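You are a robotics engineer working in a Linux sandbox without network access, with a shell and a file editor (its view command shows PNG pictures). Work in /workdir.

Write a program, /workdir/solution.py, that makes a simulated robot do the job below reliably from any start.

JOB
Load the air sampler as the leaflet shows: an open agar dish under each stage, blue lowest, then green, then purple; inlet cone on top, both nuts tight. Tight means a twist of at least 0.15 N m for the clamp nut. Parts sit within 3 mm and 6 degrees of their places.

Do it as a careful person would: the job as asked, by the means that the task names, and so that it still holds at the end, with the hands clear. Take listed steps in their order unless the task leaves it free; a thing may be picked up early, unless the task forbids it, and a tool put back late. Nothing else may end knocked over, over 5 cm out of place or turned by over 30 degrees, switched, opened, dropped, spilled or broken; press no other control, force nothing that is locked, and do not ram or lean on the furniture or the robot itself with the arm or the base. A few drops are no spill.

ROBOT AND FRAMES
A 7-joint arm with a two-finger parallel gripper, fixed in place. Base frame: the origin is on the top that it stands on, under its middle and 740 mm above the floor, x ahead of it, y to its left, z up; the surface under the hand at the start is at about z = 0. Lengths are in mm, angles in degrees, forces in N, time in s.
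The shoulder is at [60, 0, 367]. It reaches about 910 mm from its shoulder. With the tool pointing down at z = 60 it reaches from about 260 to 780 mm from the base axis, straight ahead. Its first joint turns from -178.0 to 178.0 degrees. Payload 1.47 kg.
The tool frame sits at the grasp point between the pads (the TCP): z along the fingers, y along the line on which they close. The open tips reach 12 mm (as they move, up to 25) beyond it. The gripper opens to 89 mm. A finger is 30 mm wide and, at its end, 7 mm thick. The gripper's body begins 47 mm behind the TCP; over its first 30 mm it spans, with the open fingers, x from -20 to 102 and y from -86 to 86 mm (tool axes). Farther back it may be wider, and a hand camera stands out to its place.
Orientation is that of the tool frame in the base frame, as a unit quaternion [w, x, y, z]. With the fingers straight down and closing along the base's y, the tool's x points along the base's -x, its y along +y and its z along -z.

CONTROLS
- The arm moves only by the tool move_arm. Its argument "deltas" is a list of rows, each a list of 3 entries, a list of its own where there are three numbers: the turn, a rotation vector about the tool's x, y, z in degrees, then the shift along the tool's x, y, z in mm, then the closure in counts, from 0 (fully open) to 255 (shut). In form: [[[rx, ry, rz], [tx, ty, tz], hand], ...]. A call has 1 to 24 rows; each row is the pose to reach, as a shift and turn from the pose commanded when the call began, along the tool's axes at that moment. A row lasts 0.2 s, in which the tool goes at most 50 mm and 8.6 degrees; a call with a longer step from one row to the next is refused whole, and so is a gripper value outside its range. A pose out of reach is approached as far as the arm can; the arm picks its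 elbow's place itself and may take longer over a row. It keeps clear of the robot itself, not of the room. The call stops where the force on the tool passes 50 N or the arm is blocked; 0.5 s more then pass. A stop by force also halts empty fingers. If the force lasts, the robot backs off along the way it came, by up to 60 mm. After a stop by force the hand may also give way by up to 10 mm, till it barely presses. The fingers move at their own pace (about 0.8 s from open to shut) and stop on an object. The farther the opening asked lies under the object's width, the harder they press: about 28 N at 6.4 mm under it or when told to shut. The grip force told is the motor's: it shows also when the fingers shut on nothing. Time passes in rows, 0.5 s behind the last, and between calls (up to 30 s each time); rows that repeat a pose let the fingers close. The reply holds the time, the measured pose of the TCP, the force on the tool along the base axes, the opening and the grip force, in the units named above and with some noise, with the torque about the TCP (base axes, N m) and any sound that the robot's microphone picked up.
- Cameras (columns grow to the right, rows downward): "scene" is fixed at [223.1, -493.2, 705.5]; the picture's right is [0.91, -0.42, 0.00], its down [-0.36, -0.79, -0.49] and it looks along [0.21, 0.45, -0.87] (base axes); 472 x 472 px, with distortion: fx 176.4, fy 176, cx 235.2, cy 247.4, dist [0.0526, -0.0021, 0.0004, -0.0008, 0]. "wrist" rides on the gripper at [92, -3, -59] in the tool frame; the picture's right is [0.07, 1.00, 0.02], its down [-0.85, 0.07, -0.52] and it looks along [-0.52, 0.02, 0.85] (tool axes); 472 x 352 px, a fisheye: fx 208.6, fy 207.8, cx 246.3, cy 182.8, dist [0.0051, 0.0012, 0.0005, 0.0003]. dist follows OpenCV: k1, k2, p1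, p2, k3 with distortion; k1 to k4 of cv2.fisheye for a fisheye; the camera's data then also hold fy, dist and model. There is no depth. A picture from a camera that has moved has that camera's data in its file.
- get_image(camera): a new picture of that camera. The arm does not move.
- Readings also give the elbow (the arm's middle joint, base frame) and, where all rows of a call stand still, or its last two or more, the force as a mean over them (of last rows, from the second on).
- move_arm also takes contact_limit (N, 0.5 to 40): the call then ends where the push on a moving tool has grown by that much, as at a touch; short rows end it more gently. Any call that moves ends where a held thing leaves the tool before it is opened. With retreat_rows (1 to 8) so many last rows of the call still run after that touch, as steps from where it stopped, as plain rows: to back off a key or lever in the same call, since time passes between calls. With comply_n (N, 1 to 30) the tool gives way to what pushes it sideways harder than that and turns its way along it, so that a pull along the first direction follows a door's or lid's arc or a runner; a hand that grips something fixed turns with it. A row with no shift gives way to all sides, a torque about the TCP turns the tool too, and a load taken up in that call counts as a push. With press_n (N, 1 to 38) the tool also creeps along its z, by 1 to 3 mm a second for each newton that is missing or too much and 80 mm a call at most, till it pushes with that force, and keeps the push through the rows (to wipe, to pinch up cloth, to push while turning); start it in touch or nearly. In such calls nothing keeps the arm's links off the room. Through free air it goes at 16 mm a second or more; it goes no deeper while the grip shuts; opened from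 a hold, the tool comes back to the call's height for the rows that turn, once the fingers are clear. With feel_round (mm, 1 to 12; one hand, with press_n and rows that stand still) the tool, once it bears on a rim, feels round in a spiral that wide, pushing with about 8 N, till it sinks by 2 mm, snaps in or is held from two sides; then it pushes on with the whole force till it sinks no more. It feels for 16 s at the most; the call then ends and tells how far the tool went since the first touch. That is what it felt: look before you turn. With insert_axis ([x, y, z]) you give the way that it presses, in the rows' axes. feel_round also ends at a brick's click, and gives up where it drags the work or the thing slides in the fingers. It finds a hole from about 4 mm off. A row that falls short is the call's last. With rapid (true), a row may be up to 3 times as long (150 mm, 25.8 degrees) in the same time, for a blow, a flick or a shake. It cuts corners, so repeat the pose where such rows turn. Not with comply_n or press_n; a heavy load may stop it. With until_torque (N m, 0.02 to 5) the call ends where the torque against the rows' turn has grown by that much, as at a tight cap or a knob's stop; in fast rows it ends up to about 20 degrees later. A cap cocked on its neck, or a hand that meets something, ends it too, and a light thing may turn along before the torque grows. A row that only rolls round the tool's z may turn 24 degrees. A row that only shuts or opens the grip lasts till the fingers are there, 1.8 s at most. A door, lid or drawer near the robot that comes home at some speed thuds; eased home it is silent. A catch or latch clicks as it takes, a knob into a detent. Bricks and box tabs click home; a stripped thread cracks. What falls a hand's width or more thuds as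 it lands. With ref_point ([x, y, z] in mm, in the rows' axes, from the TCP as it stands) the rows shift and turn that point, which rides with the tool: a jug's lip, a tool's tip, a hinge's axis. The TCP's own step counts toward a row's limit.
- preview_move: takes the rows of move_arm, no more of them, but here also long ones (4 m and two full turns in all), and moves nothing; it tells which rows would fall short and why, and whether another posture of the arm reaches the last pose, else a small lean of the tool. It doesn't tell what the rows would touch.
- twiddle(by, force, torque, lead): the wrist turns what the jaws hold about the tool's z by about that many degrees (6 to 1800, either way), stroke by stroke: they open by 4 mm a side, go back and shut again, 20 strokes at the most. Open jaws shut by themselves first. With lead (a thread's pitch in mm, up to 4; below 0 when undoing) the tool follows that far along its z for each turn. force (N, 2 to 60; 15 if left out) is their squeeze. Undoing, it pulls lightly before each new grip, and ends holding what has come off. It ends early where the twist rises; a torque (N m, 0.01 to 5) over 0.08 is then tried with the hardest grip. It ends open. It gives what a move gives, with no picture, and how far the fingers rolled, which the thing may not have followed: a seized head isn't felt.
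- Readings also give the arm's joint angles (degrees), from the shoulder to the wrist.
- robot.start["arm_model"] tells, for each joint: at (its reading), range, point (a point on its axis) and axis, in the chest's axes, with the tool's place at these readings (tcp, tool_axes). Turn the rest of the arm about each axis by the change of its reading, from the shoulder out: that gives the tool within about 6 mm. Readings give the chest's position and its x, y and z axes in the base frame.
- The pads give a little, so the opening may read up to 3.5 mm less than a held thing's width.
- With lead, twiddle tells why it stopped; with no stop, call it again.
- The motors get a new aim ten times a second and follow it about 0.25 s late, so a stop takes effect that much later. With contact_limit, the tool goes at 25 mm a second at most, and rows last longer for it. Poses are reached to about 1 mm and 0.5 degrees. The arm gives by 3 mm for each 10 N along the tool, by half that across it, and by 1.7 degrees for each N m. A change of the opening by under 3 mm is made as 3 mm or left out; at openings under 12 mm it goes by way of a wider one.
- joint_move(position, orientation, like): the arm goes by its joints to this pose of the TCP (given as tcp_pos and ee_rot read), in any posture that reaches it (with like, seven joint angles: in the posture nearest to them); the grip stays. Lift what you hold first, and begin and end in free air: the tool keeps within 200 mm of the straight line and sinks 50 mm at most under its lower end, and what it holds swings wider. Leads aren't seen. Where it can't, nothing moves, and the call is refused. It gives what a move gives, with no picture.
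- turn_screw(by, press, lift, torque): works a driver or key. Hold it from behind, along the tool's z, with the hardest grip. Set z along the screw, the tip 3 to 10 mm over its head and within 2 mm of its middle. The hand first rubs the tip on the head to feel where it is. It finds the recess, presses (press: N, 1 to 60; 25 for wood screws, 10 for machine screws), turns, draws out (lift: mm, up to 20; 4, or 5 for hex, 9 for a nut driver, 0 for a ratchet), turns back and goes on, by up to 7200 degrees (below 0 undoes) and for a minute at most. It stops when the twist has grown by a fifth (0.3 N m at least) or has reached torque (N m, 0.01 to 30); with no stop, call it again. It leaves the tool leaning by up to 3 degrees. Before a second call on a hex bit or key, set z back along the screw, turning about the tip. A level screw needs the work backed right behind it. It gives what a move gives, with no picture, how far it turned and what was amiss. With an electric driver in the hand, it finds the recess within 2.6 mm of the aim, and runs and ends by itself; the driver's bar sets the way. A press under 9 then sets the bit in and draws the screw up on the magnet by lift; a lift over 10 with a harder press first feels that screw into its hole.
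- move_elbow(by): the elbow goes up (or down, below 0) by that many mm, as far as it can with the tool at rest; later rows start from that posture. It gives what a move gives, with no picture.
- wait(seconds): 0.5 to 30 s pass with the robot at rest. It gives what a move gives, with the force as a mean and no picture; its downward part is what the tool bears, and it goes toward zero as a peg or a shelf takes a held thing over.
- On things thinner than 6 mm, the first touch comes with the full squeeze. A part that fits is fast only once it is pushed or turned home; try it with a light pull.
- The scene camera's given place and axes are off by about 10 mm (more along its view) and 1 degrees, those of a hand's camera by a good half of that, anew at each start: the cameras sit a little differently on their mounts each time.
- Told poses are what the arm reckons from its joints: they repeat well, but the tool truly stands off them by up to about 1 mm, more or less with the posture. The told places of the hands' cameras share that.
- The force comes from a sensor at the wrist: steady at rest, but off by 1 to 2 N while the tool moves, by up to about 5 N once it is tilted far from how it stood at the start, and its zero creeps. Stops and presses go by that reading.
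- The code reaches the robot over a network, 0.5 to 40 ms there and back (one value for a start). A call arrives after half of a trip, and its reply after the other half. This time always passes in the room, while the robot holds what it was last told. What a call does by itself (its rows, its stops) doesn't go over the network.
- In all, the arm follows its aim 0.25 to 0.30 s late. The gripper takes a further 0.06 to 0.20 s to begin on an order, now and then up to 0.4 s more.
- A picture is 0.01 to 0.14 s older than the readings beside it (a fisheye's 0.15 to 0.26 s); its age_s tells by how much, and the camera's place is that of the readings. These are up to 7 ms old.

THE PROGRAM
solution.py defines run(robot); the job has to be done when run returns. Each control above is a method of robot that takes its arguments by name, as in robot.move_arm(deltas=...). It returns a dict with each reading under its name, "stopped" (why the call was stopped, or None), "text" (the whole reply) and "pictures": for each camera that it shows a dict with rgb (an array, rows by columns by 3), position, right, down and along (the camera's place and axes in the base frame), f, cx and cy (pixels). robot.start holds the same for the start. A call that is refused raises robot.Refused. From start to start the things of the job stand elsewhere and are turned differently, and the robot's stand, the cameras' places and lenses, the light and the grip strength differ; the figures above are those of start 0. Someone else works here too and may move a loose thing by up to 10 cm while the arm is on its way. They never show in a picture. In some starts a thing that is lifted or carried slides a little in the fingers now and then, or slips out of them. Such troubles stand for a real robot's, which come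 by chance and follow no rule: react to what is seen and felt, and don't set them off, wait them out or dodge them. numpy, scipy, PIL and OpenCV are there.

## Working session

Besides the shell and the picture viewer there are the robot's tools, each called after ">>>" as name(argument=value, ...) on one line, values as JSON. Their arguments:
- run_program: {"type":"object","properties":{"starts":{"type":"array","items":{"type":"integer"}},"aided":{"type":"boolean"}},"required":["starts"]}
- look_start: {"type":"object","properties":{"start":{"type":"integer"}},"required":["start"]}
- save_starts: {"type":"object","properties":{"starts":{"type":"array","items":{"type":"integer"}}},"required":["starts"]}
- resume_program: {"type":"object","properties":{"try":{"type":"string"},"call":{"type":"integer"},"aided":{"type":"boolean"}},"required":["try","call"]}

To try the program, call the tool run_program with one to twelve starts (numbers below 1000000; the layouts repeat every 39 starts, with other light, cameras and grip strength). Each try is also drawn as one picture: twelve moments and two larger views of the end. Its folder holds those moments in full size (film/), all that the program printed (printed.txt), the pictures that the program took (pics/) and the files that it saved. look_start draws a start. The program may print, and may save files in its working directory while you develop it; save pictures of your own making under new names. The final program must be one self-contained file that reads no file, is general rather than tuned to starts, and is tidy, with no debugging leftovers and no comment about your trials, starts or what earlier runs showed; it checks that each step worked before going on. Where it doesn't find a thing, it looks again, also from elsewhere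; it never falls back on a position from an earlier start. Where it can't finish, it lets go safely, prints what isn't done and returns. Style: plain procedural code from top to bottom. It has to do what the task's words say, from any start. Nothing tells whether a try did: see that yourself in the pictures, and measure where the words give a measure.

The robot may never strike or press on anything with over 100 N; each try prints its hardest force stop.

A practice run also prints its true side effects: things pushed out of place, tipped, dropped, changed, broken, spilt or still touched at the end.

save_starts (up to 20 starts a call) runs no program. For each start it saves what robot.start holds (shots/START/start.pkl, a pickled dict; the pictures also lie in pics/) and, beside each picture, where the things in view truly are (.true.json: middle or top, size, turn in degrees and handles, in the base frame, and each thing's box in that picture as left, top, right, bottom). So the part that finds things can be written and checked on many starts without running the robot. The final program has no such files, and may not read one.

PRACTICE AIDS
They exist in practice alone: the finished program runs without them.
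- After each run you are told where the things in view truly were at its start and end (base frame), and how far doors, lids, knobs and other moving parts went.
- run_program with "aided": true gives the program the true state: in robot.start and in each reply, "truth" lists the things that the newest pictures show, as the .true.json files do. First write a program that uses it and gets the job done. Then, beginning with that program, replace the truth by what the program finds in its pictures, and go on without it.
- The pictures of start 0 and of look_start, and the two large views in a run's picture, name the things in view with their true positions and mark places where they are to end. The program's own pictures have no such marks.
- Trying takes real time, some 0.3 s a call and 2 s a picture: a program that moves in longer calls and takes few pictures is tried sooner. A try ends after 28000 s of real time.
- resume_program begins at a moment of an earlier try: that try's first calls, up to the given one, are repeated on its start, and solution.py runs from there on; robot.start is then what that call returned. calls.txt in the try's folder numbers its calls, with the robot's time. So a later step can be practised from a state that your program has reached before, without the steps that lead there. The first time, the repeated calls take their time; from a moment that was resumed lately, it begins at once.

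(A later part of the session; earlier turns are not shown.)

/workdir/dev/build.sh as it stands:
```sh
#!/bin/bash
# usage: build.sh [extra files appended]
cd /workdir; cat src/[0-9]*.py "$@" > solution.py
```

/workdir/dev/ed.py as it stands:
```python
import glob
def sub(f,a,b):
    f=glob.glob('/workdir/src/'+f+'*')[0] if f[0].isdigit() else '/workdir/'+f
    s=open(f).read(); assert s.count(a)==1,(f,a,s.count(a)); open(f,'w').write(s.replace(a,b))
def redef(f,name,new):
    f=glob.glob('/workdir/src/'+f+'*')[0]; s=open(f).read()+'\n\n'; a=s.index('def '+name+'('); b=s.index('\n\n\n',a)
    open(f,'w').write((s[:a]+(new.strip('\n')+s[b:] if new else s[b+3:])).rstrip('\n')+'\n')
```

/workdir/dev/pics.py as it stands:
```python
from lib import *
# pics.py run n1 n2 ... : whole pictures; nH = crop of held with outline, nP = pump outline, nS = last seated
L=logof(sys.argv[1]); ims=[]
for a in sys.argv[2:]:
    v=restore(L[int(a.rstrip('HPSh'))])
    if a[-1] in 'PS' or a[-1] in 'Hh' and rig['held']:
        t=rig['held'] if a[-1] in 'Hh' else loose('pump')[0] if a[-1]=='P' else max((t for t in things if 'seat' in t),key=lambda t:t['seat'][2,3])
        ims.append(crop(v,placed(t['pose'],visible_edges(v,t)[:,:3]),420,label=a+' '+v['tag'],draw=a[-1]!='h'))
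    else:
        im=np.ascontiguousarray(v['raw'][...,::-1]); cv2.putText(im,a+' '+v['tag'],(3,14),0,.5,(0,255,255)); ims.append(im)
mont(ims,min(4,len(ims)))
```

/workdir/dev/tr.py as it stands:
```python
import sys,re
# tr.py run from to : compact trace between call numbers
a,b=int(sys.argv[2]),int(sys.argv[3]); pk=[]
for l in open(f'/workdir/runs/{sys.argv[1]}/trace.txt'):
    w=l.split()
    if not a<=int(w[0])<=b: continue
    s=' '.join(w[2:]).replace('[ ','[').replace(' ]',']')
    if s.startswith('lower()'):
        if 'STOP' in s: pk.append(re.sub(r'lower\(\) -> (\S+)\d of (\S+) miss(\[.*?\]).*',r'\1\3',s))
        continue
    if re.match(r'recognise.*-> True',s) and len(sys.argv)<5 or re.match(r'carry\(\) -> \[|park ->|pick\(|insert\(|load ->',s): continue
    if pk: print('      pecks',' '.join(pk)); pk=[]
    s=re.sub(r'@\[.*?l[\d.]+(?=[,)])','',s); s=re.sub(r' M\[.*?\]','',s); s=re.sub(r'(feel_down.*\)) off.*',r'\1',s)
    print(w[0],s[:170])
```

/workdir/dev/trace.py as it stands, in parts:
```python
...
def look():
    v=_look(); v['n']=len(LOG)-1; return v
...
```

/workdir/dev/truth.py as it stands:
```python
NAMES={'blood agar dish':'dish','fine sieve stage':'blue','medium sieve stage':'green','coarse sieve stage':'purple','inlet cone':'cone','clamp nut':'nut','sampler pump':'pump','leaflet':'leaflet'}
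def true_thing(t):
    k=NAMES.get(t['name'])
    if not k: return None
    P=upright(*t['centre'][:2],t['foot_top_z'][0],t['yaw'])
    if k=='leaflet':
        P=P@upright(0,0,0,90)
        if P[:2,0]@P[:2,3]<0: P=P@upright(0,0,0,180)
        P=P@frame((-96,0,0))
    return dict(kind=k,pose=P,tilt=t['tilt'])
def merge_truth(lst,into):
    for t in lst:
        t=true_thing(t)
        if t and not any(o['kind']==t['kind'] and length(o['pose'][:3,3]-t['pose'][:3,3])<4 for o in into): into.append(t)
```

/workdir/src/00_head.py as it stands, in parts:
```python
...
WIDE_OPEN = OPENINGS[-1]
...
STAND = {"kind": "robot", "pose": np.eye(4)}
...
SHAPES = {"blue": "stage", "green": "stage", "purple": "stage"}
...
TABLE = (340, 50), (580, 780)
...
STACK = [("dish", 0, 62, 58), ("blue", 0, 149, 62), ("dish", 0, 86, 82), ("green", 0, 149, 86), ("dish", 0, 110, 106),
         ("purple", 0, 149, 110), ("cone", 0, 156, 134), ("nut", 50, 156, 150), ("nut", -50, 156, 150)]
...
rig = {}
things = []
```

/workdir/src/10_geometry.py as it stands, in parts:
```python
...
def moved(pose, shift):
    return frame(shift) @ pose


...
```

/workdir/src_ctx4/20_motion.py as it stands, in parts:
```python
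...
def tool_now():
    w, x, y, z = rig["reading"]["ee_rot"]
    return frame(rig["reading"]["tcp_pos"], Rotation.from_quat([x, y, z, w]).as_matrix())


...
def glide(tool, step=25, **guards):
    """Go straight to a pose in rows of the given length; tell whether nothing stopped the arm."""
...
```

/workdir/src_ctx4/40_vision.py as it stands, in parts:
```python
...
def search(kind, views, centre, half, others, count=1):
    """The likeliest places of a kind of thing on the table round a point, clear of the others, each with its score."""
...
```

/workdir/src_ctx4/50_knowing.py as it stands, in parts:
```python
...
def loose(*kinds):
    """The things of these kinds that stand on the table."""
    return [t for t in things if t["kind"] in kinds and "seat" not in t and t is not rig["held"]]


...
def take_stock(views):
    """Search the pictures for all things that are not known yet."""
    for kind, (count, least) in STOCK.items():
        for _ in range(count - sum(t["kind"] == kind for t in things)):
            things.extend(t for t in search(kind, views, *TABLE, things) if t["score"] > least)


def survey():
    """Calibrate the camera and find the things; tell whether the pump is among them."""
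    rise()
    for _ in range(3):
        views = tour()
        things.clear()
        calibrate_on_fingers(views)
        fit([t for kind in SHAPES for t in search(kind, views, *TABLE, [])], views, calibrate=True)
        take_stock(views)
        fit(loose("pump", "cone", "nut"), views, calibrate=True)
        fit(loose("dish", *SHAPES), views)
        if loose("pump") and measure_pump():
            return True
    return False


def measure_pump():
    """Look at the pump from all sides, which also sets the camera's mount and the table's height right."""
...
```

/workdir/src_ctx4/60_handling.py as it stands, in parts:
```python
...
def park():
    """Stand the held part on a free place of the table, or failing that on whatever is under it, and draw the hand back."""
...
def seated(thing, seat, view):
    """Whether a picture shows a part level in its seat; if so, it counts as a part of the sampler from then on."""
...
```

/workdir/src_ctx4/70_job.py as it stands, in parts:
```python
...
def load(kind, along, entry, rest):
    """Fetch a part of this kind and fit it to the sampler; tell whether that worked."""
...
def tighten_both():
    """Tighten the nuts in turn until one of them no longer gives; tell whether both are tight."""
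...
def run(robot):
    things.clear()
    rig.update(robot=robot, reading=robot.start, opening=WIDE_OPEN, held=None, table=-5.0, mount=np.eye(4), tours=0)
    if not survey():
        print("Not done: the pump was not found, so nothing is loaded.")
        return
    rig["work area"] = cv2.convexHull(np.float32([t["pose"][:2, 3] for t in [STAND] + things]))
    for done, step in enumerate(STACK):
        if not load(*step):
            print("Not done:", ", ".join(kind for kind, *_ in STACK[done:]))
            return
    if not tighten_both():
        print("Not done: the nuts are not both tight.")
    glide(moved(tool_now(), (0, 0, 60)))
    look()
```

```bash
cd /workdir/dev && python3 - <<'E'
from ed import *
redef('70','run','''
def assemble():
    """Load and clamp the sampler, striking each step off the list once it is checked."""
    if not survey():
        return
    rig["to do"].pop(0)
    for step in STACK:
        if not load(*step):
            return
        rig["to do"].pop(0)
    if not tighten_both():
        return
    rig["to do"].pop(0)
    view = look()
    if all(seated(t, t["seat"], view) for t in things if t["kind"] in ("cone", "nut")):
        rig["to do"].pop(0)


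def run(robot):
    things.clear()
    rig.update(robot=robot, reading=robot.start, opening=WIDE_OPEN, held=None, table=-5.0, mount=np.eye(4), tours=0)
    rig["to do"] = ["find the pump"] + [f"fit a {kind}" + " stage" * (kind in SHAPES) for kind, *_ in STACK]
    rig["to do"] += ["tighten both nuts", "see the cone and the nuts in place"]
    try:
        assemble()
    except robot.Refused as refusal:
        print("The robot refused a move:", refusal)
    if rig["held"]:
        park()
    glide(moved(tool_now(), (0, 0, 40)), contact_limit=10)
    if rig["to do"]:
        print("Not done:", "; ".join(rig["to do"]))
''')
sub('50','''            things.extend(t for t in search(kind, views, *TABLE, things) if t["score"] > least)
''','''            things.extend(t for t in search(kind, views, *TABLE, things) if t["score"] > least)
''')
sub('50','''        if loose("pump") and measure_pump():
''','''        rig["work area"] = cv2.convexHull(np.float32([t["pose"][:2, 3] for t in [STAND] + things]))
        if loose("pump") and measure_pump():
''')
E
./build.sh dev/truth.py dev/trace.py; cd ..; python3 -c "import solution"
```

```text
(no output)
```

>>> run_program(starts=[20,21,25,26,27,28,29,30,31,32,33,34], aided=true)

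```text
start 20: the program ran to its end; ended at 987 s after 430 calls; force stops 0; side effects: none; picture: runs/018_start20/film.png
truly, at the start (base frame, mm): blood agar dish middle [283.0, 35.0, -1.0], turned -43.0 degrees; fine sieve stage middle [62.0, -202.0, 4.0], turned -167.0 degrees; blood agar dish middle [381.0, -14.0, -1.0], turned -95.0 degrees; medium sieve stage middle [371.0, -112.0, 4.0], turned 92.0 degrees; blood agar dish middle [376.0, 218.0, -1.0], turned -71.0 degrees; coarse sieve stage middle [249.0, -347.0, 4.0], turned -117.0 degrees; inlet cone middle [130.0, -430.0, 17.0], turned 50.0 degrees; clamp nut middle [468.0, 162.0, 1.0], turned 179.0 degrees; clamp nut middle [407.0, 68.0, 1.0], turned -11.0 degrees; reagent jar cap middle [658.0, 413.0, 90.0], turned -112.0 degrees; reagent jar middle [658.0, 413.0, 44.0], turned -112.0 degrees
truly, at the end (base frame, mm): fine sieve stage middle [260.0, -129.0, 66.0], turned -100.0 degrees; medium sieve stage middle [261.0, -129.0, 90.0], turned 80.0 degrees; coarse sieve stage middle [260.0, -130.0, 114.0], turned -100.0 degrees; inlet cone middle [261.0, -129.0, 151.0], turned 80.0 degrees; clamp nut middle [251.0, -178.0, 144.0], turned -8.0 degrees; clamp nut middle [269.0, -80.0, 145.0], turned -74.0 degrees; sampler pump middle [260.0, -129.0, 70.0], turned -100.0 degrees; leaflet middle [567.0, -138.0, 125.0], turned -103.0 degrees
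Not done: see the cone and the nuts in place

start 21: the program ran to its end; ended at 912 s after 407 calls; force stops 0; side effects: none; picture: runs/018_start21/film.png
truly, at the start (base frame, mm): blood agar dish middle [452.0, 135.0, -1.0], turned -34.0 degrees; fine sieve stage middle [166.0, -120.0, 5.0], turned -67.0 degrees; blood agar dish middle [268.0, 420.0, -1.0], turned 39.0 degrees; medium sieve stage middle [139.0, -375.0, 5.0], turned -163.0 degrees; blood agar dish middle [291.0, 496.0, -1.0], turned -100.0 degrees; coarse sieve stage middle [354.0, -190.0, 5.0], turned -142.0 degrees; inlet cone middle [268.0, -343.0, 18.0], turned 141.0 degrees; clamp nut middle [435.0, 479.0, 1.0], turned -137.0 degrees; clamp nut middle [236.0, 155.0, 1.0], turned -12.0 degrees; leaflet middle [604.0, 70.0, 125.0], turned -90.0 degrees; sampler pump middle [332.0, 42.0, 71.0], turned -55.0 degrees; reagent jar cap middle [658.0, 618.0, 90.0], turned -98.0 degrees
truly, at the end (base frame, mm): fine sieve stage middle [333.0, 43.0, 67.0], turned -55.0 degrees; medium sieve stage middle [332.0, 42.0, 91.0], turned -55.0 degrees; coarse sieve stage middle [332.0, 43.0, 115.0], turned 125.0 degrees; inlet cone middle [332.0, 43.0, 152.0], turned -55.0 degrees; clamp nut middle [360.0, 1.0, 145.0], turned 73.0 degrees; clamp nut middle [303.0, 83.0, 145.0], turned -125.0 degrees; sampler pump middle [332.0, 42.0, 71.0], turned -55.0 degrees; leaflet middle [604.0, 70.0, 125.0], turned -90.0 degrees

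start 25: the program ran to its end; ended at 955 s after 439 calls; force stops 0; side effects: none; picture: runs/018_start25/film.png
truly, at the start (base frame, mm): blood agar dish middle [388.0, 493.0, -1.0], turned -84.0 degrees; fine sieve stage middle [438.0, -131.0, 4.0], turned -2.0 degrees; blood agar dish middle [284.0, 469.0, -1.0], turned 4.0 degrees; medium sieve stage middle [189.0, -71.0, 4.0], turned -68.0 degrees; blood agar dish middle [216.0, 325.0, -1.0], turned 52.0 degrees; coarse sieve stage middle [254.0, -349.0, 4.0], turned -121.0 degrees; inlet cone middle [408.0, -306.0, 17.0], turned 77.0 degrees; clamp nut middle [431.0, 348.0, 1.0], turned 122.0 degrees; clamp nut middle [430.0, 32.0, 1.0], turned 97.0 degrees; leaflet middle [623.0, 27.0, 125.0], turned -84.0 degrees; sampler pump middle [329.0, 49.0, 71.0], turned -81.0 degrees
truly, at the end (base frame, mm): fine sieve stage middle [328.0, 50.0, 66.0], turned 98.0 degrees; medium sieve stage middle [329.0, 50.0, 90.0], turned 99.0 degrees; coarse sieve stage middle [329.0, 49.0, 114.0], turned -82.0 degrees; inlet cone middle [329.0, 50.0, 151.0], turned 98.0 degrees; clamp nut middle [336.0, 0.0, 145.0], turned -42.0 degrees; clamp nut middle [322.0, 99.0, 145.0], turned 153.0 degrees; sampler pump middle [329.0, 49.0, 71.0], turned -82.0 degrees; leaflet middle [623.0, 27.0, 125.0], turned -84.0 degrees

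start 26: the program ran to its end; ended at 920 s after 426 calls; force stops 0; side effects: none; picture: runs/018_start26/film.png
truly, at the start (base frame, mm): blood agar dish middle [89.0, 549.0, 5.0], turned -175.0 degrees; fine sieve stage middle [326.0, 246.0, 10.0], turned 11.0 degrees; blood agar dish middle [293.0, 570.0, 5.0], turned -153.0 degrees; medium sieve stage middle [240.0, -51.0, 10.0], turned 84.0 degrees; blood agar dish middle [260.0, 657.0, 5.0], turned -80.0 degrees; coarse sieve stage middle [141.0, 282.0, 10.0], turned 101.0 degrees; inlet cone middle [426.0, 111.0, 23.0], turned 157.0 degrees; clamp nut middle [370.0, 318.0, 7.0], turned -176.0 degrees; clamp nut middle [113.0, 628.0, 7.0], turned -15.0 degrees; leaflet middle [531.0, 489.0, 131.0], turned -81.0 degrees; sampler pump middle [257.0, 388.0, 77.0], turned -44.0 degrees
truly, at the end (base frame, mm): fine sieve stage middle [256.0, 388.0, 72.0], turned 136.0 degrees; medium sieve stage middle [256.0, 387.0, 96.0], turned -43.0 degrees; coarse sieve stage middle [257.0, 387.0, 120.0], turned 137.0 degrees; inlet cone middle [257.0, 387.0, 157.0], turned 136.0 degrees; clamp nut middle [220.0, 422.0, 151.0], turned -101.0 degrees; clamp nut middle [293.0, 353.0, 151.0], turned -80.0 degrees; sampler pump middle [257.0, 387.0, 77.0], turned -44.0 degrees; leaflet middle [531.0, 489.0, 131.0], turned -81.0 degrees

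start 27: the program ran to its end; ended at 895 s after 428 calls; force stops 0; side effects: none; picture: runs/018_start27/film.png
truly, at the start (base frame, mm): blood agar dish middle [385.0, 601.0, 0.0], turned -45.0 degrees; fine sieve stage middle [215.0, -101.0, 5.0], turned -75.0 degrees; blood agar dish middle [211.0, 636.0, 0.0], turned 85.0 degrees; medium sieve stage middle [253.0, 118.0, 5.0], turned 7.0 degrees; blood agar dish middle [304.0, 462.0, 0.0], turned -18.0 degrees; coarse sieve stage middle [452.0, 85.0, 5.0], turned -16.0 degrees; inlet cone middle [521.0, -23.0, 18.0], turned 175.0 degrees; clamp nut middle [178.0, 539.0, 2.0], turned -24.0 degrees; clamp nut middle [173.0, 363.0, 2.0], turned -141.0 degrees; leaflet middle [614.0, 343.0, 126.0], turned -86.0 degrees; sampler pump middle [357.0, 249.0, 71.0], turned -76.0 degrees
truly, at the end (base frame, mm): fine sieve stage middle [357.0, 250.0, 67.0], turned 104.0 degrees; medium sieve stage middle [356.0, 249.0, 91.0], turned 104.0 degrees; coarse sieve stage middle [356.0, 250.0, 115.0], turned 104.0 degrees; inlet cone middle [356.0, 250.0, 152.0], turned -76.0 degrees; clamp nut middle [369.0, 201.0, 145.0], turned -102.0 degrees; clamp nut middle [344.0, 298.0, 146.0], turned -121.0 degrees; sampler pump middle [356.0, 249.0, 71.0], turned -76.0 degrees; leaflet middle [614.0, 343.0, 126.0], turned -86.0 degrees

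start 28: the program ran to its end; ended at 897 s after 423 calls; force stops 0; side effects: none; picture: runs/018_start28/film.png
truly, at the start (base frame, mm): blood agar dish middle [375.0, 429.0, 4.0], turned 98.0 degrees; fine sieve stage middle [367.0, -150.0, 10.0], turned 101.0 degrees; blood agar dish middle [111.0, 357.0, 4.0], turned 82.0 degrees; medium sieve stage middle [401.0, 2.0, 10.0], turned -10.0 degrees; blood agar dish middle [343.0, 301.0, 4.0], turned -104.0 degrees; coarse sieve stage middle [220.0, 29.0, 10.0], turned -90.0 degrees; inlet cone middle [603.0, -86.0, 23.0], turned 113.0 degrees; clamp nut middle [153.0, 293.0, 6.0], turned -11.0 degrees; clamp nut middle [39.0, 311.0, 6.0], turned -69.0 degrees; sampler pump middle [355.0, 166.0, 76.0], turned -74.0 degrees; leaflet middle [562.0, 354.0, 130.0], turned -81.0 degrees
truly, at the end (base frame, mm): fine sieve stage middle [354.0, 166.0, 72.0], turned -74.0 degrees; medium sieve stage middle [356.0, 165.0, 96.0], turned 106.0 degrees; coarse sieve stage middle [355.0, 165.0, 120.0], turned -74.0 degrees; inlet cone middle [355.0, 166.0, 157.0], turned 106.0 degrees; clamp nut middle [341.0, 214.0, 150.0], turned 35.0 degrees; clamp nut middle [369.0, 118.0, 150.0], turned -177.0 degrees; sampler pump middle [355.0, 166.0, 76.0], turned -74.0 degrees; leaflet middle [562.0, 354.0, 130.0], turned -81.0 degrees

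start 29: the program ran to its end; ended at 879 s after 393 calls; force stops 0; side effects: none; picture: runs/018_start29/film.png
truly, at the start (base frame, mm): blood agar dish middle [353.0, 486.0, 2.0], turned 93.0 degrees; fine sieve stage middle [226.0, -357.0, 7.0], turned 43.0 degrees; blood agar dish middle [231.0, 377.0, 2.0], turned 128.0 degrees; medium sieve stage middle [311.0, -99.0, 7.0], turned 87.0 degrees; blood agar dish middle [347.0, 251.0, 2.0], turned 28.0 degrees; coarse sieve stage middle [439.0, -82.0, 7.0], turned -128.0 degrees; inlet cone middle [547.0, -225.0, 20.0], turned -94.0 degrees; clamp nut middle [270.0, 265.0, 4.0], turned 178.0 degrees; clamp nut middle [475.0, 292.0, 4.0], turned 132.0 degrees; sampler pump middle [380.0, 65.0, 74.0], turned -63.0 degrees; leaflet middle [635.0, 122.0, 128.0], turned -88.0 degrees
truly, at the end (base frame, mm): fine sieve stage middle [380.0, 65.0, 69.0], turned 117.0 degrees; medium sieve stage middle [380.0, 65.0, 93.0], turned 117.0 degrees; coarse sieve stage middle [380.0, 66.0, 117.0], turned 117.0 degrees; inlet cone middle [380.0, 65.0, 154.0], turned -63.0 degrees; clamp nut middle [357.0, 110.0, 148.0], turned 118.0 degrees; clamp nut middle [403.0, 21.0, 148.0], turned -19.0 degrees; sampler pump middle [380.0, 65.0, 74.0], turned -63.0 degrees; leaflet middle [635.0, 122.0, 128.0], turned -88.0 degrees

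start 30: the program ran to its end; ended at 930 s after 448 calls; force stops 0; side effects: none; picture: runs/018_start30/film.png
truly, at the start (base frame, mm): blood agar dish middle [392.0, 460.0, -3.0], turned -150.0 degrees; fine sieve stage middle [185.0, -118.0, 2.0], turned -132.0 degrees; blood agar dish middle [395.0, 577.0, -3.0], turned -99.0 degrees; medium sieve stage middle [329.0, 25.0, 2.0], turned 70.0 degrees; blood agar dish middle [303.0, 488.0, -3.0], turned 82.0 degrees; coarse sieve stage middle [107.0, 207.0, 2.0], turned -139.0 degrees; inlet cone middle [339.0, -183.0, 15.0], turned -60.0 degrees; clamp nut middle [318.0, 583.0, -1.0], turned 103.0 degrees; clamp nut middle [216.0, 382.0, -1.0], turned 99.0 degrees; sampler pump middle [344.0, 301.0, 68.0], turned -97.0 degrees; leaflet middle [627.0, 251.0, 123.0], turned -91.0 degrees
truly, at the end (base frame, mm): fine sieve stage middle [343.0, 301.0, 64.0], turned -97.0 degrees; medium sieve stage middle [343.0, 301.0, 88.0], turned 83.0 degrees; coarse sieve stage middle [343.0, 302.0, 112.0], turned -97.0 degrees; inlet cone middle [343.0, 301.0, 149.0], turned 83.0 degrees; clamp nut middle [337.0, 251.0, 142.0], turned 16.0 degrees; clamp nut middle [349.0, 351.0, 143.0], turned 110.0 degrees; sampler pump middle [343.0, 301.0, 68.0], turned -97.0 degrees; leaflet middle [627.0, 251.0, 123.0], turned -91.0 degrees

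start 31: the program ran to its end; ended at 882 s after 413 calls; force stops 0; side effects: none; picture: runs/018_start31/film.png
truly, at the start (base frame, mm): blood agar dish middle [531.0, 490.0, 0.0], turned 58.0 degrees; fine sieve stage middle [450.0, -24.0, 5.0], turned -72.0 degrees; blood agar dish middle [207.0, 435.0, 0.0], turned -163.0 degrees; medium sieve stage middle [414.0, -144.0, 5.0], turned -42.0 degrees; blood agar dish middle [490.0, 262.0, 0.0], turned 82.0 degrees; coarse sieve stage middle [96.0, -326.0, 5.0], turned -50.0 degrees; inlet cone middle [473.0, -294.0, 18.0], turned -132.0 degrees; clamp nut middle [169.0, 90.0, 2.0], turned 155.0 degrees; clamp nut middle [367.0, 301.0, 2.0], turned -84.0 degrees; sampler pump middle [357.0, 124.0, 71.0], turned -102.0 degrees
truly, at the end (base frame, mm): fine sieve stage middle [358.0, 124.0, 67.0], turned 78.0 degrees; medium sieve stage middle [357.0, 124.0, 91.0], turned 79.0 degrees; coarse sieve stage middle [357.0, 124.0, 115.0], turned 79.0 degrees; inlet cone middle [358.0, 123.0, 152.0], turned -102.0 degrees; clamp nut middle [347.0, 75.0, 146.0], turned 100.0 degrees; clamp nut middle [367.0, 173.0, 146.0], turned -35.0 degrees; sampler pump middle [357.0, 124.0, 71.0], turned -101.0 degrees; leaflet middle [645.0, 8.0, 126.0], turned -94.0 degrees

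start 32: the program ran to its end; ended at 920 s after 439 calls; force stops 0; side effects: none; picture: runs/018_start32/film.png
truly, at the start (base frame, mm): blood agar dish middle [492.0, 37.0, 6.0], turned 51.0 degrees; fine sieve stage middle [138.0, -278.0, 11.0], turned -177.0 degrees; blood agar dish middle [501.0, 137.0, 6.0], turned -40.0 degrees; medium sieve stage middle [433.0, -234.0, 11.0], turned 86.0 degrees; blood agar dish middle [542.0, 240.0, 6.0], turned -39.0 degrees; coarse sieve stage middle [236.0, -33.0, 11.0], turned -89.0 degrees; inlet cone middle [463.0, -391.0, 24.0], turned -114.0 degrees; clamp nut middle [376.0, 315.0, 8.0], turned -44.0 degrees; clamp nut middle [487.0, 406.0, 8.0], turned 30.0 degrees; leaflet middle [633.0, -93.0, 132.0], turned -107.0 degrees; sampler pump middle [373.0, 10.0, 77.0], turned -100.0 degrees
truly, at the end (base frame, mm): fine sieve stage middle [373.0, 10.0, 73.0], turned -100.0 degrees; medium sieve stage middle [373.0, 9.0, 97.0], turned -100.0 degrees; coarse sieve stage middle [373.0, 10.0, 121.0], turned 80.0 degrees; inlet cone middle [373.0, 9.0, 158.0], turned -101.0 degrees; clamp nut middle [382.0, 59.0, 152.0], turned -25.0 degrees; clamp nut middle [364.0, -40.0, 152.0], turned -27.0 degrees; sampler pump middle [373.0, 9.0, 77.0], turned -100.0 degrees; leaflet middle [633.0, -93.0, 132.0], turned -107.0 degrees

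start 33: the program ran to its end; ended at 858 s after 399 calls; force stops 0; side effects: none; picture: runs/018_start33/film.png
truly, at the start (base frame, mm): blood agar dish middle [204.0, 232.0, 6.0], turned 22.0 degrees; fine sieve stage middle [78.0, -252.0, 11.0], turned 139.0 degrees; blood agar dish middle [452.0, 105.0, 6.0], turned -95.0 degrees; medium sieve stage middle [410.0, -102.0, 11.0], turned -152.0 degrees; blood agar dish middle [359.0, 329.0, 6.0], turned 88.0 degrees; coarse sieve stage middle [277.0, -42.0, 11.0], turned -112.0 degrees; inlet cone middle [413.0, -297.0, 24.0], turned 123.0 degrees; clamp nut middle [292.0, 309.0, 8.0], turned -58.0 degrees; clamp nut middle [276.0, 574.0, 8.0], turned 144.0 degrees; sampler pump middle [337.0, 126.0, 77.0], turned -103.0 degrees
truly, at the end (base frame, mm): fine sieve stage middle [337.0, 126.0, 73.0], turned -103.0 degrees; medium sieve stage middle [337.0, 126.0, 97.0], turned -102.0 degrees; coarse sieve stage middle [337.0, 126.0, 121.0], turned 77.0 degrees; inlet cone middle [338.0, 126.0, 158.0], turned -103.0 degrees; clamp nut middle [348.0, 175.0, 152.0], turned -53.0 degrees; clamp nut middle [326.0, 77.0, 152.0], turned 63.0 degrees; sampler pump middle [337.0, 126.0, 77.0], turned -103.0 degrees; leaflet middle [630.0, 108.0, 132.0], turned -87.0 degrees

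start 34: the program ran to its end; ended at 1080 s after 540 calls; force stops 0; side effects: none; picture: runs/018_start34/film.png
truly, at the start (base frame, mm): blood agar dish middle [305.0, 282.0, 2.0], turned 150.0 degrees; fine sieve stage middle [473.0, 47.0, 8.0], turned -95.0 degrees; blood agar dish middle [163.0, 328.0, 2.0], turned 177.0 degrees; medium sieve stage middle [173.0, -246.0, 8.0], turned -77.0 degrees; blood agar dish middle [418.0, 232.0, 2.0], turned -125.0 degrees; coarse sieve stage middle [358.0, -117.0, 8.0], turned 81.0 degrees; inlet cone middle [391.0, -329.0, 21.0], turned 74.0 degrees; clamp nut middle [430.0, 374.0, 4.0], turned -138.0 degrees; clamp nut middle [219.0, 142.0, 4.0], turned 57.0 degrees; sampler pump middle [348.0, 62.0, 74.0], turned -78.0 degrees
truly, at the end (base frame, mm): fine sieve stage middle [349.0, 62.0, 70.0], turned 102.0 degrees; medium sieve stage middle [348.0, 63.0, 94.0], turned -78.0 degrees; coarse sieve stage middle [348.0, 62.0, 118.0], turned -78.0 degrees; inlet cone middle [349.0, 62.0, 154.0], turned 102.0 degrees; clamp nut middle [359.0, 13.0, 148.0], turned 52.0 degrees; clamp nut middle [338.0, 111.0, 148.0], turned 121.0 degrees; sampler pump middle [348.0, 62.0, 74.0], turned -78.0 degrees; leaflet middle [622.0, 45.0, 128.0], turned -80.0 degrees
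Not done: see the cone and the nuts in place
```

```bash
cd /workdir/dev && python3 summ.py 018 2; for s in 20 34; do tail -6 ../runs/018_start$s/trace.txt | cut -c1-220; done; grep -h "seated" ../runs/018_*/trace.txt | awk '$3 ~ /^seated/' | grep -E "^ *[0-9]+ +[0-9.]+ seated" | sed -E 's/.*seated\((\w+).*-> /\1 /' | sort | cut -c1-110
```

```text
018_start20 T di:1, bl:P0,3, di:1, gr:P0,1, di:1, pu:0,1, co:1, nu:1, nu:1, 0.76/0.22 0.47/0.22 0.06/0.22s! t986.7
018_start21 T di:1, bl:P0,1, di:1, gr:2,1, di:1, pu:1,1, co:1, nu:1, nu:4, 0.64/0.22 0.45/0.22 0.00/0.22 t912.1
018_start25 T di:1, bl:1,1, di:1, gr:P0,1, di:1, pu:1,3, co:1, nu:1, nu:5X,1, 0.63/0.22 0.49/0.22 0.12/0.22 0.03/0.22 t954.8
018_start26 T di:2, bl:0,1, di:1, gr:P0,1, di:1, pu:0,1, co:5X,1, nu:1, nu:3, 0.68/0.22 0.42/0.22 0.03/0.22 t919.7
018_start27 T di:1, bl:P1,1, di:1, gr:1,2, di:2, pu:0,1, co:1, nu:1, nu:1, 0.68/0.22 0.40/0.22 0.00/0.22 t894.8
      185 273.5 !REFUSED joint_move it found no way there; nothing moved
018_start28 T di:1, bl:1,1, di:1, gr:0,1, di:1, pu:P0,1, co:1, nu:1, nu:5X,1, 0.77/0.22 0.48/0.22 0.00/0.22 t897.2
018_start29 T di:1, bl:0,1, di:1, gr:0,1, di:1, pu:0,1, co:1, nu:5X,1, nu:1, 0.65/0.22 0.39/0.22 0.00/0.22 t878.9
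018_start30 T di:1, bl:P1,1, di:2, gr:p!1,1, di:1, pu:P1,1, co:1, nu:1, nu:1, 0.71/0.22 0.35/0.22 0.00/0.22 t929.5
018_start31 T di:1, bl:0,1, di:1, gr:0,1, di:1, pu:0,1, co:1, nu:1, nu:g!p!P1, 0.58/0.22 0.35/0.22 0.00/0.22 t881.5
      316 591.6 travel([ 39.7 10.7 0.2 154.1 -0.1 50.3 0. ]) -> False
018_start32 T di:1, bl:0,1, di:1, gr:0,1, di:g!p!1, pu:P0,1, co:1, nu:3, nu:4, 0.60/0.22 0.59/0.22 0.13/0.22 0.00/0.22 t919.9
      197 290.0 ! move_arm stopped in row 6: the held thing left the tool; the commanded pose is now the measured one [541.7, 239.5, 103.2] op 45.4 g 0.1
018_start33 T di:1, bl:0,1, di:1, gr:0,1, di:1, pu:0,1, co:1, nu:1, nu:2, 0.53/0.22 0.46/0.22 0.10/0.22 0.03/0.22 t858.3
      224 322.1 !REFUSED joint_move it found no way there; nothing moved
018_start34 T di:1, bl:g!p!P0,1, di:1, gr:0,1, di:g!p!g!p!g!p!g!p!1, pu:0,1, co:1, nu:1, nu:Fp!T1, 0.73/0.22 0.47/0.22 0.08/0.22s! t1079.7
      373 553.0 !REFUSED joint_move it found no way there; nothing moved
      392 570.0 !REFUSED joint_move it found no way there; nothing moved
 425  981.1   screw(9) -> ['0.06', '0.22'] 
 427  983.3 tighten -> ['0.06', '0.22'] 
 429  984.4 seated(cone@[ 260.2 -128.9  126.3] y80.3 l0.0, [  0.   0. 134.] y0.0 l0.0, view80) -> True off[-0.7 -0.2  0.4 -0.1  0.3 -0.2] like0.53 ERR[-0.8  0.1  0.3] yaw0.3 tilt0
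 429  984.4 seated(nut@[ 251.8 -178.1  136.8] y-94.7 l0.0, [-50.    0.  144.5] y-175.0 l0.0, view80) -> True off[ 0.5 -0.7  0.1 -0.6 -0.2 -0.1] like0.74 ERR[ 0.8 -0.1  0.8] yaw-0.0 tilt0
 429  984.4 seated(nut@[268.6 -79.6 136.8] y-84.7 l0.0, [ 50.    0.  144.5] y-165.0 l0.0, view80) -> False off[ 0.  0. -0.  0. -0. -0.] like0.00 ERR[-0.4  0.4  0.8] yaw-0.0 tilt0
 430  986.7 END cpu 104 pictures 81
 535 1060.7     ! twiddle fingers rolled: 28.0 | strokes: 2 | stopped: the twist at the wrist rose to the torque asked for [358.4, 13.7, 173.1] op 40.4 g 0.1
 535 1074.1   screw(9) -> ['0.08', '0.22'] 
 537 1076.4 tighten -> ['0.08', '0.22'] 
 539 1077.4 seated(cone@[347.9  62.5 129.9] y102.6 l0.0, [  0.   0. 134.] y-0.0 l0.0, view97) -> True off[-0.2 -0.   0.1  0.3  0.1 -0.7] like0.54 ERR[-1.1  0.5  0.9] yaw0.6 tilt0
 539 1077.4 seated(nut@[336.9 111.3 140.4] y62.6 l0.0, [ 50.    0.  144.5] y-40.0 l0.0, view97) -> False off[ 0.  0.  0.  0. -0. -0.] like0.00 ERR[-1.1  0.3  0.4] yaw-0.0 tilt0
 540 1079.7 END cpu 115 pictures 98
cone True off[ 0.  -0.5  0.2  0.2  0.3  1.5] like0.62 ERR[1.2 0.2 0.2] yaw0.0 tilt0
cone True off[ 0.1 -0.3  0.4 -0.  -0.2 -0.5] like0.62 ERR[0.9 0.3 0.6] yaw0.9 tilt0
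cone True off[ 0.4 -0.3  0.   0.1 -0.3 -0.5] like0.59 ERR[ 0.1 -0.4  0. ] yaw0.6 tilt0
cone True off[ 0.5  0.2  0.3  0.1 -0.3 -0.4] like0.70 ERR[ 0.9 -0.1  1.2] yaw-0.2 tilt0
cone True off[ 0.9 -0.9  0.1 -0.1  0.2 -0.1] like0.69 ERR[ 0.6 -0.1 -0.5] yaw0.0 tilt0
cone True off[-0.1  0.6  0.2  0.2  0.4  0.1] like0.64 ERR[-1.  -0.2  0. ] yaw0.4 tilt0
cone True off[-0.1 -0.  -0.  -0.  -0.1  0.2] like0.64 ERR[ 0.4 -0.5 -0. ] yaw0.5 tilt0
cone True off[-0.2 -0.   0.1  0.3  0.1 -0.7] like0.54 ERR[-1.1  0.5  0.9] yaw0.6 tilt0
cone True off[-0.4  0.1  0.2  0.1 -0.   0.2] like0.60 ERR[-0.3  0.3  0.4] yaw0.3 tilt0
cone True off[-0.7 -0.2  0.4 -0.1  0.3 -0.2] like0.53 ERR[-0.8  0.1  0.3] yaw0.3 tilt0
cone True off[-0.7 -0.4  0.1 -0.2  0.3 -0.4] like0.68 ERR[-0.1  0.2  0.6] yaw0.1 tilt0
cone True off[-0.7 -0.8  0.2 -0.2 -0.1  0. ] like0.68 ERR[-0.8  0.6  0.1] yaw0.7 tilt0
nut False off[ 0.  0.  0.  0. -0. -0.] like0.00 ERR[-1.1  0.3  0.4] yaw-0.0 tilt0
nut False off[ 0.  0. -0.  0. -0. -0.] like0.00 ERR[-0.4  0.4  0.8] yaw-0.0 tilt0
nut True off[ 0.1 -0.2  0.1  0.1  0.1 -0. ] like0.80 ERR[-0.  -0.4  0.6] yaw0.0 tilt0
nut True off[ 0.1 -0.2 -0.1  0.8  0.1 -0. ] like0.80 ERR[0.3 0.7 0.7] yaw-0.0 tilt0
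nut True off[ 0.2  0.4 -0.  -0.3 -0.1  0. ] like0.54 ERR[0.1 0.  0.5] yaw-0.0 tilt0
nut True off[ 0.2 -0.   0.1  0.4 -0.3  0. ] like0.82 ERR[ 0.3 -0.4  0.6] yaw-0.0 tilt0
nut True off[ 0.5 -0.2 -0.  -0.3 -0.1 -0. ] like0.41 ERR[ 0.1 -0.3  1.1] yaw-0.0 tilt0
nut True off[ 0.5 -0.6  0.1  0.   0.3  0.1] like0.56 ERR[1.4 0.9 0.7] yaw0.0 tilt0
nut True off[ 0.5 -0.7  0.1 -0.6 -0.2 -0.1] like0.74 ERR[ 0.8 -0.1  0.8] yaw-0.0 tilt0
nut True off[ 0.6 -0.2 -0.   1.  -0.8  0. ] like0.51 ERR[1.3 0.9 0.7] yaw0.0 tilt0
nut True off[-0.   0.2  0.   1.3 -1.  -0. ] like0.68 ERR[ 0.7 -0.4  1.1] yaw0.0 tilt0
nut True off[-0.  -0.1  0.  -0.3  0.3 -0. ] like0.68 ERR[-0.3 -0.3  1.1] yaw-0.0 tilt0
nut True off[-0.1  0.1 -0.   0.5 -0.1  0. ] like0.69 ERR[-0.4  0.1  0.5] yaw0.0 tilt0
nut True off[-0.1  0.8  0.  -0.4  0.2 -0. ] like0.62 ERR[1.2 0.1 1.1] yaw0.0 tilt0
nut True off[-0.1 -0.2  0.1  0.3  0.2  0.1] like0.70 ERR[-0.2 -0.4  0.5] yaw0.0 tilt0
nut True off[-0.2 -0.5  0.2  0.4 -0.1 -0. ] like0.76 ERR[ 0.7 -0.4  0. ] yaw0.0 tilt0
nut True off[-0.4 -0.5 -0.   0.  -0.3 -0. ] like0.77 ERR[1.1 0.7 0.7] yaw-0.0 tilt0
nut True off[-0.5 -0.2  0.   0.  -0.2 -0.1] like0.79 ERR[-0.1 -0.2  0.9] yaw-0.0 tilt0
nut True off[-0.5 -0.2  0.3  0.1 -0.2  0.4] like0.82 ERR[ 0.2 -0.6  0.5] yaw-0.0 tilt0
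nut True off[-0.6  0.4  0.1  1.  -0.2 -0.2] like0.72 ERR[ 0.6 -0.4  0.5] yaw-0.0 tilt0
nut True off[-0.6 -0.1  0.1  0.7 -0.3 -0.1] like0.78 ERR[0.5 0.3 0.1] yaw-0.0 tilt0
nut True off[-0.6 -0.3 -0.1  0.7  0.5 -0. ] like0.69 ERR[0.6 0.2 0.5] yaw-0.0 tilt0
nut True off[-0.6 -0.5  0.3 -1.2  0.3 -0.1] like0.63 ERR[ 0.6 -0.2  0.9] yaw0.0 tilt0
```

```bash
cd /workdir/dev && grep -n "load(" ../runs/018_start34/trace.txt | cut -c1-80; python3 tr.py 018_start34 60 120 r | cut -c1-200 | head -40
```

```text
6:  53   86.7 load(dish, 0, 62, 58)
26:  84  130.4 load(blue, 0, 149, 62)
68: 151  230.5 load(dish, 0, 86, 82)
87: 182  271.2 load(green, 0, 149, 86)
110: 217  326.0 load(dish, 0, 110, 106)
150: 304  445.2 load(purple, 0, 149, 110)
173: 339  502.9 load(cone, 0, 156, 134)
192: 370  549.5 load(nut, 50, 156, 150)
221: 432  747.2 load(nut, -50, 156, 150)
63 recognise(dish, view16) -> True [417.3 232.6 -4.1] y-0.0 l0.0 like0.84 ERR[-0.7 0.6 -0.1] yaw-0.0 tilt0
67 grip(dish) -> True op49.6 F[-0.2, 0.1, -0.1] g20.0
67 pick -> way cost26 lean0 direct=True
69 see_in_hand(view17) -> True [-0.8 0.1 28.1] swing[0.3 -0.3] like0.85 ERR[-0.7 -0.4 1.] yaw-0.0 tilt1
74 see_in_hand(view18) -> True [-0.8 0.3 28.] swing[0.4 -0.3] like0.55 ERR[-0. -0.2 1.1] yaw-0.0 tilt0
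74 pump_in_place(view18) -> True off[-0.18, 0.08, -0.02] like0.78 ERR[-0.2 0.3 -0.1] yaw0.6 tilt0
      pecks 0.7[-0.5 0.]
77 feel_down() -> True (4, -3, 2.0, 5)
79 seated(dish, [0. 0. 58.] y-170.0 l0.0, view19) -> True off[0.5 -0.2 0.8 -0.5 0.1 0.4] like0.62 ERR[-0.1 0.5 -0.1] yaw-0.0 tilt0
79 insert -> True
84 seated(dish, [0. 0. 58.] y-170.0 l0.0, view20) -> True off[0.1 0.1 -0.1 0.6 -0.6 -0.] like0.87 ERR[-0.1 0.5 -0.1] yaw-0.0 tilt0
84 load(blue, 0, 149, 62)
88 recognise(blue, view21) -> True [472.2 47.1 -4.1] y84.7 l0.0 like0.82 ERR[-0.8 0.1 -0.1] yaw-0.3 tilt0
93 recognise(blue, view22) -> True [466.6 16.8 -4.1] y85.4 l0.0 like0.82 ERR[-0.4 -0.2 -0.1] yaw0.4 tilt0
94 grip(blue) -> False op68.8 F[-0.3, -0.1, -0.1] g0.1
94 pick -> None
98 recognise(blue, view23) -> True [466.3 17.1 -4.1] y85.6 l0.0 like0.84 ERR[-0.7 0.1 -0.1] yaw0.6 tilt0
103 recognise(blue, view24) -> True [466.2 16.9 -4.1] y85.5 l0.0 like0.82 ERR[-0.8 -0.1 -0.1] yaw0.5 tilt0
107 grip(blue) -> True op59.6 F[-0.2, 0.1, -0.9] g20.5
107 pick -> way cost280 lean0 direct=False
109 see_in_hand(view25) -> True [0. 0.1 26.] swing[-0.2 0.1] like0.76 ERR[0.1 0.2 1.] yaw-0.4 tilt0
109 park()
113 see_in_hand(view26) -> True [-0.1 0.4 26.3] swing[-0.1 -0.1] like0.80 ERR[-0.2 0.5 0.6] yaw0.2 tilt0
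```

```bash
cd /workdir/dev && python3 tr.py 018_start34 222 290 r | cut -c1-200 | grep -v "recognise(nut"| head -50; echo; python3 tr.py 018_start31 300 345 r | cut -c1-200 | head -30
```

```text
226 recognise(dish, view46) -> True [162.9 327.2 -4.1] y0.0 l0.0 like0.88 ERR[-0.1 -0.8 -0.1] yaw0.0 tilt0
231 grip(dish) -> False op66.4 F[0.1, -0.2, -0.4] g0.0
231 pick -> None
235 recognise(dish, view47) -> True [163.3 327.8 -4.1] y0.0 l0.0 like0.88 ERR[-0.7 -0.2 -0.1] yaw0.0 tilt0
240 recognise(dish, view48) -> True [163.5 327.7 -4.1] y0.0 l0.0 like0.87 ERR[-0.5 -0.3 -0.1] yaw0.0 tilt0
245 grip(dish) -> False op66.0 F[-0.4, -0.1, -0.4] g0.0
245 pick -> None
249 recognise(dish, view49) -> True [163.9 327. -4.1] y0.0 l0.0 like0.88 ERR[-0.1 -0. -0.1] yaw0.0 tilt0
254 recognise(dish, view50) -> True [163.8 326.7 -4.2] y0.0 l0.0 like0.88 ERR[-0.2 -0.3 -0.2] yaw0.0 tilt0
259 grip(dish) -> False op66.0 F[-0.2, -0.1, -0.3] g0.1
259 pick -> None
263 recognise(dish, view51) -> True [164.1 326.9 -4.1] y0.0 l0.0 like0.88 ERR[-0.9 -0.1 -0.1] yaw0.0 tilt0
268 recognise(dish, view52) -> True [164.1 326.6 -4.1] y0.0 l0.0 like0.87 ERR[-0.9 -0.4 -0.1] yaw0.0 tilt0
273 grip(dish) -> False op66.0 F[-0.2, -0.3, -0.1] g0.2
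273 pick -> None
277 recognise(dish, view53) -> True [163.9 326.7 -4.1] y0.0 l0.0 like0.88 ERR[-0.1 -0.3 -0.1] yaw0.0 tilt0
282 recognise(dish, view54) -> True [163.9 326.3 -4.1] y0.0 l0.0 like0.88 ERR[-0.1 -0.7 -0.1] yaw0.0 tilt0
286 grip(dish) -> True op48.4 F[0.0, -0.1, -0.4] g19.8
286 pick -> way cost27 lean0 direct=True
288 see_in_hand(view55) -> True [-0.3 0. 28.4] swing[-0.2 0.1] like0.87 ERR[-0.3 -0.3 0.4] yaw0.0 tilt0

304 see_in_hand(view60) -> True [0.5 -0.1 32.8] swing[0.1 0.1] like0.64 ERR[-0.6 -0.5 0.6] yaw0.0 tilt1
304 pump_in_place(view60) -> True off[0.2, -0.34, -0.04] like0.73 ERR[0.5 -0.3 0.1] yaw0.6 tilt0
      pecks 0.7[0.1 -0.1]
307 feel_down() -> True (6, -3, 3.0, 5)
309 seated(nut, [50. -0. 150.] y-65.0 l0.0, view61) -> True off[0.2 0.1 0.6 0.5 -0.6 -0.] like0.61 ERR[-0. -0.4 0.1] yaw0.0 tilt0
309 insert -> True
310 ! twiddle fingers rolled: 1080.0 | strokes: 7 [367.6, 173.5, 173.4] op 39.0 g 0.0
311 ! twiddle fingers rolled: 900.0 | strokes: 6 [366.7, 173.0, 170.8] op 38.4 g 0.1
311 screw(5.50) -> ['5.50', '0']
315 seated(nut, [50. -0. 144.5] y-65.0 l0.0, view62) -> True off[0.2 0.2 0.2 -0.4 0.2 0.] like0.83 ERR[-0. -0.4 -0.4] yaw0.0 tilt0
315 load(nut, -50, 156, 150)
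316 travel([39.7 10.7 0.2 154.1 -0.1 50.3 0.]) -> False
321 recognise(nut, view63) -> True [168.1 89.7 -6.9] y3.0 l0.0 like0.76 ERR[-0.9 -0.3 0.1] yaw0.0 tilt0
326 recognise(nut, view64) -> True [211.1 137.6 -6.9] y1.0 l0.0 like0.71 ERR[-0.9 -0.4 0.1] yaw0.0 tilt0
327 grip(nut) -> False op35.2 F[0.2, -0.4, 0.0] g0.0
327 pick -> None
332 recognise(nut, view65) -> True [212. 137.2 -6.9] y5.1 l0.0 like0.81 ERR[0. -0.8 0.1] yaw0.0 tilt0
337 recognise(nut, view66) -> True [211.4 136.4 -6.9] y10.1 l0.0 like0.74 ERR[-0.6 -1.6 0.1] yaw0.0 tilt0
341 grip(nut) -> True op25.9 F[0.4, -0.2, -0.4] g18.6
341 pick -> way cost204 lean20 direct=False
343 see_in_hand(view67) -> True [7.5 0. 34.2] swing[-19.4 -0.3] like0.58 ERR[-0.2 0.4 0.5] yaw0.0 tilt1
343 park()
```

```bash
cd /workdir/dev && sed -n 217,247p ../runs/018_start34/calls.txt | cut -c1-200; awk '$1>=217 && $1<=246' ../runs/018_start34/trace.txt | cut -c1-200; python3 pics.py 018_start34 45 46 48 54; python3 tr.py 018_start34 432 500 | cut -c1-250 | head -20
```

```text
217 326.0 s get_image
218 329.1 s move_arm
219 331.6 s joint_move
220 332.6 s wait
221 332.6 s get_image
222 332.7 s preview_move
223 333.5 s move_arm
224 335.8 s move_arm
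225 336.8 s wait
226 336.9 s get_image
227 338.3 s move_arm
228 339.4 s move_arm
229 345.4 s move_arm
230 347.0 s move_arm
231 348.1 s move_arm
232 350.6 s move_arm
233 351.4 s joint_move
234 352.4 s wait
235 352.5 s get_image
236 352.5 s preview_move
237 353.4 s move_arm
238 355.8 s move_arm
239 356.8 s wait
240 356.8 s get_image
241 358.3 s move_arm
242 359.4 s move_arm
243 365.4 s move_arm
244 367.0 s move_arm
245 368.1 s move_arm
246 370.6 s move_arm
247 371.4 s joint_move
 217  326.0   seated(green@[347.9  62.5  81.9] y102.6 l0.0, [ 0.  0. 86.] y-0.0 l0.0, view44) -> True off[ 0.3 -0.2  0.1 -1.1  0.3  0.1] like0.79 ERR[-0.1 -0.5 -0.1] yaw-0.4 tilt0
 217  326.0 load -> True 
 217  326.0 load(dish, 0, 110, 106)
 217  326.0   pick(dish@[162.3 328.3  -4.1] y-0.0 l0.0)
 221  332.6     recognise(dish@[162.3 328.3  -4.1] y-0.0 l0.0, view45) -> True [162.7 327.5  -4.1] y-0.0 l0.0 like0.88 ERR[-0.3 -0.5 -0.1] yaw0.0 tilt0
 226  336.8       recognise(dish@[162.7 327.5  -4.1] y-0.0 l0.0, view46) -> True [162.9 327.2  -4.1] y0.0 l0.0 like0.88 ERR[-0.1 -0.8 -0.1] yaw0.0 tilt0
 231  348.1     grip(dish@[162.7 327.5  -4.1] y-0.0 l0.0) -> False op66.4 F[0.1, -0.2, -0.4] M[0.05, 0.03, -0.03] g0.0
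 231  348.1   pick -> None 
 231  348.1   pick(dish@[162.8 327.4  -4.1] y0.0 l0.0)
 235  352.4     recognise(dish@[162.8 327.4  -4.1] y0.0 l0.0, view47) -> True [163.3 327.8  -4.1] y0.0 l0.0 like0.88 ERR[-0.7 -0.2 -0.1] yaw0.0 tilt0
 240  356.8       recognise(dish@[163.3 327.8  -4.1] y0.0 l0.0, view48) -> True [163.5 327.7  -4.1] y0.0 l0.0 like0.87 ERR[-0.5 -0.3 -0.1] yaw0.0 tilt0
 245  368.1     grip(dish@[163.3 327.8  -4.1] y0.0 l0.0) -> False op66.0 F[-0.4, -0.1, -0.4] M[0.05, -0.04, -0.02] g0.0
 245  368.1   pick -> None 
 245  368.1   pick(dish@[163.4 327.7  -4.2] y0.0 l0.0)
432 seated(nut, [50. 0. 144.5] y-40.0 l0.0, view76) -> True off[0.4 -0.6 0.3 0. -0.3 0.1] like0.74 ERR[-0.1 0.3 0.4] yaw-0.0 tilt0
432 load(nut, -50, 156, 150)
433 travel([44.4 30.7 1. 115.6 -0.9 33.7 -4.]) -> False
434 travel([44.4 30.7 1. 115.6 -0.9 33.7 6.]) -> False
435 travel([44.4 30.7 1. 115.6 -0.9 33.7 -14.]) -> False
436 travel([44.4 30.7 1. 115.6 -0.9 33.7 16.]) -> False
437 travel([44.4 30.7 1. 115.6 -0.9 33.7 -24.]) -> False
438 travel([44.4 30.7 1. 115.6 -0.9 33.7 26.]) -> False
439 travel([44.4 30.7 1. 115.6 -0.9 33.7 -34.]) -> False
440 travel([44.4 30.7 1. 115.6 -0.9 33.7 36.]) -> False
440 find_again(nut)
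441 travel([45.4 17.5 0. 113. 0. 49.5 0.]) -> False
441 travel([45.4 17.5 0. 113. 0. 49.5 70.]) -> False
441 travel([45.4 17.5 -0. 113. 0. 49.5 -70.]) -> False
441 find_again -> None
441 pick -> None
478 take_stock([11]) -> None pump[348 63]0.69 leaflet[528 30]0.71 blue[348 63]1.14 green[348 63]1.00 purple[348 63]0.97 cone[348 63]1.16 dish[348 63]1.41 dish[348 63]1.40 dis
492 grip(nut) -> True op26.8 F[0.3, 0.3, -1.0] g21.0
492 pick -> way cost25 lean0 direct=True
494 see_in_hand(view90) -> True [0.1 0.1 32.3] swing[-0.9 -0.] like0.73 ERR[-0. 1. 1.5] yaw-0.0 tilt0
```

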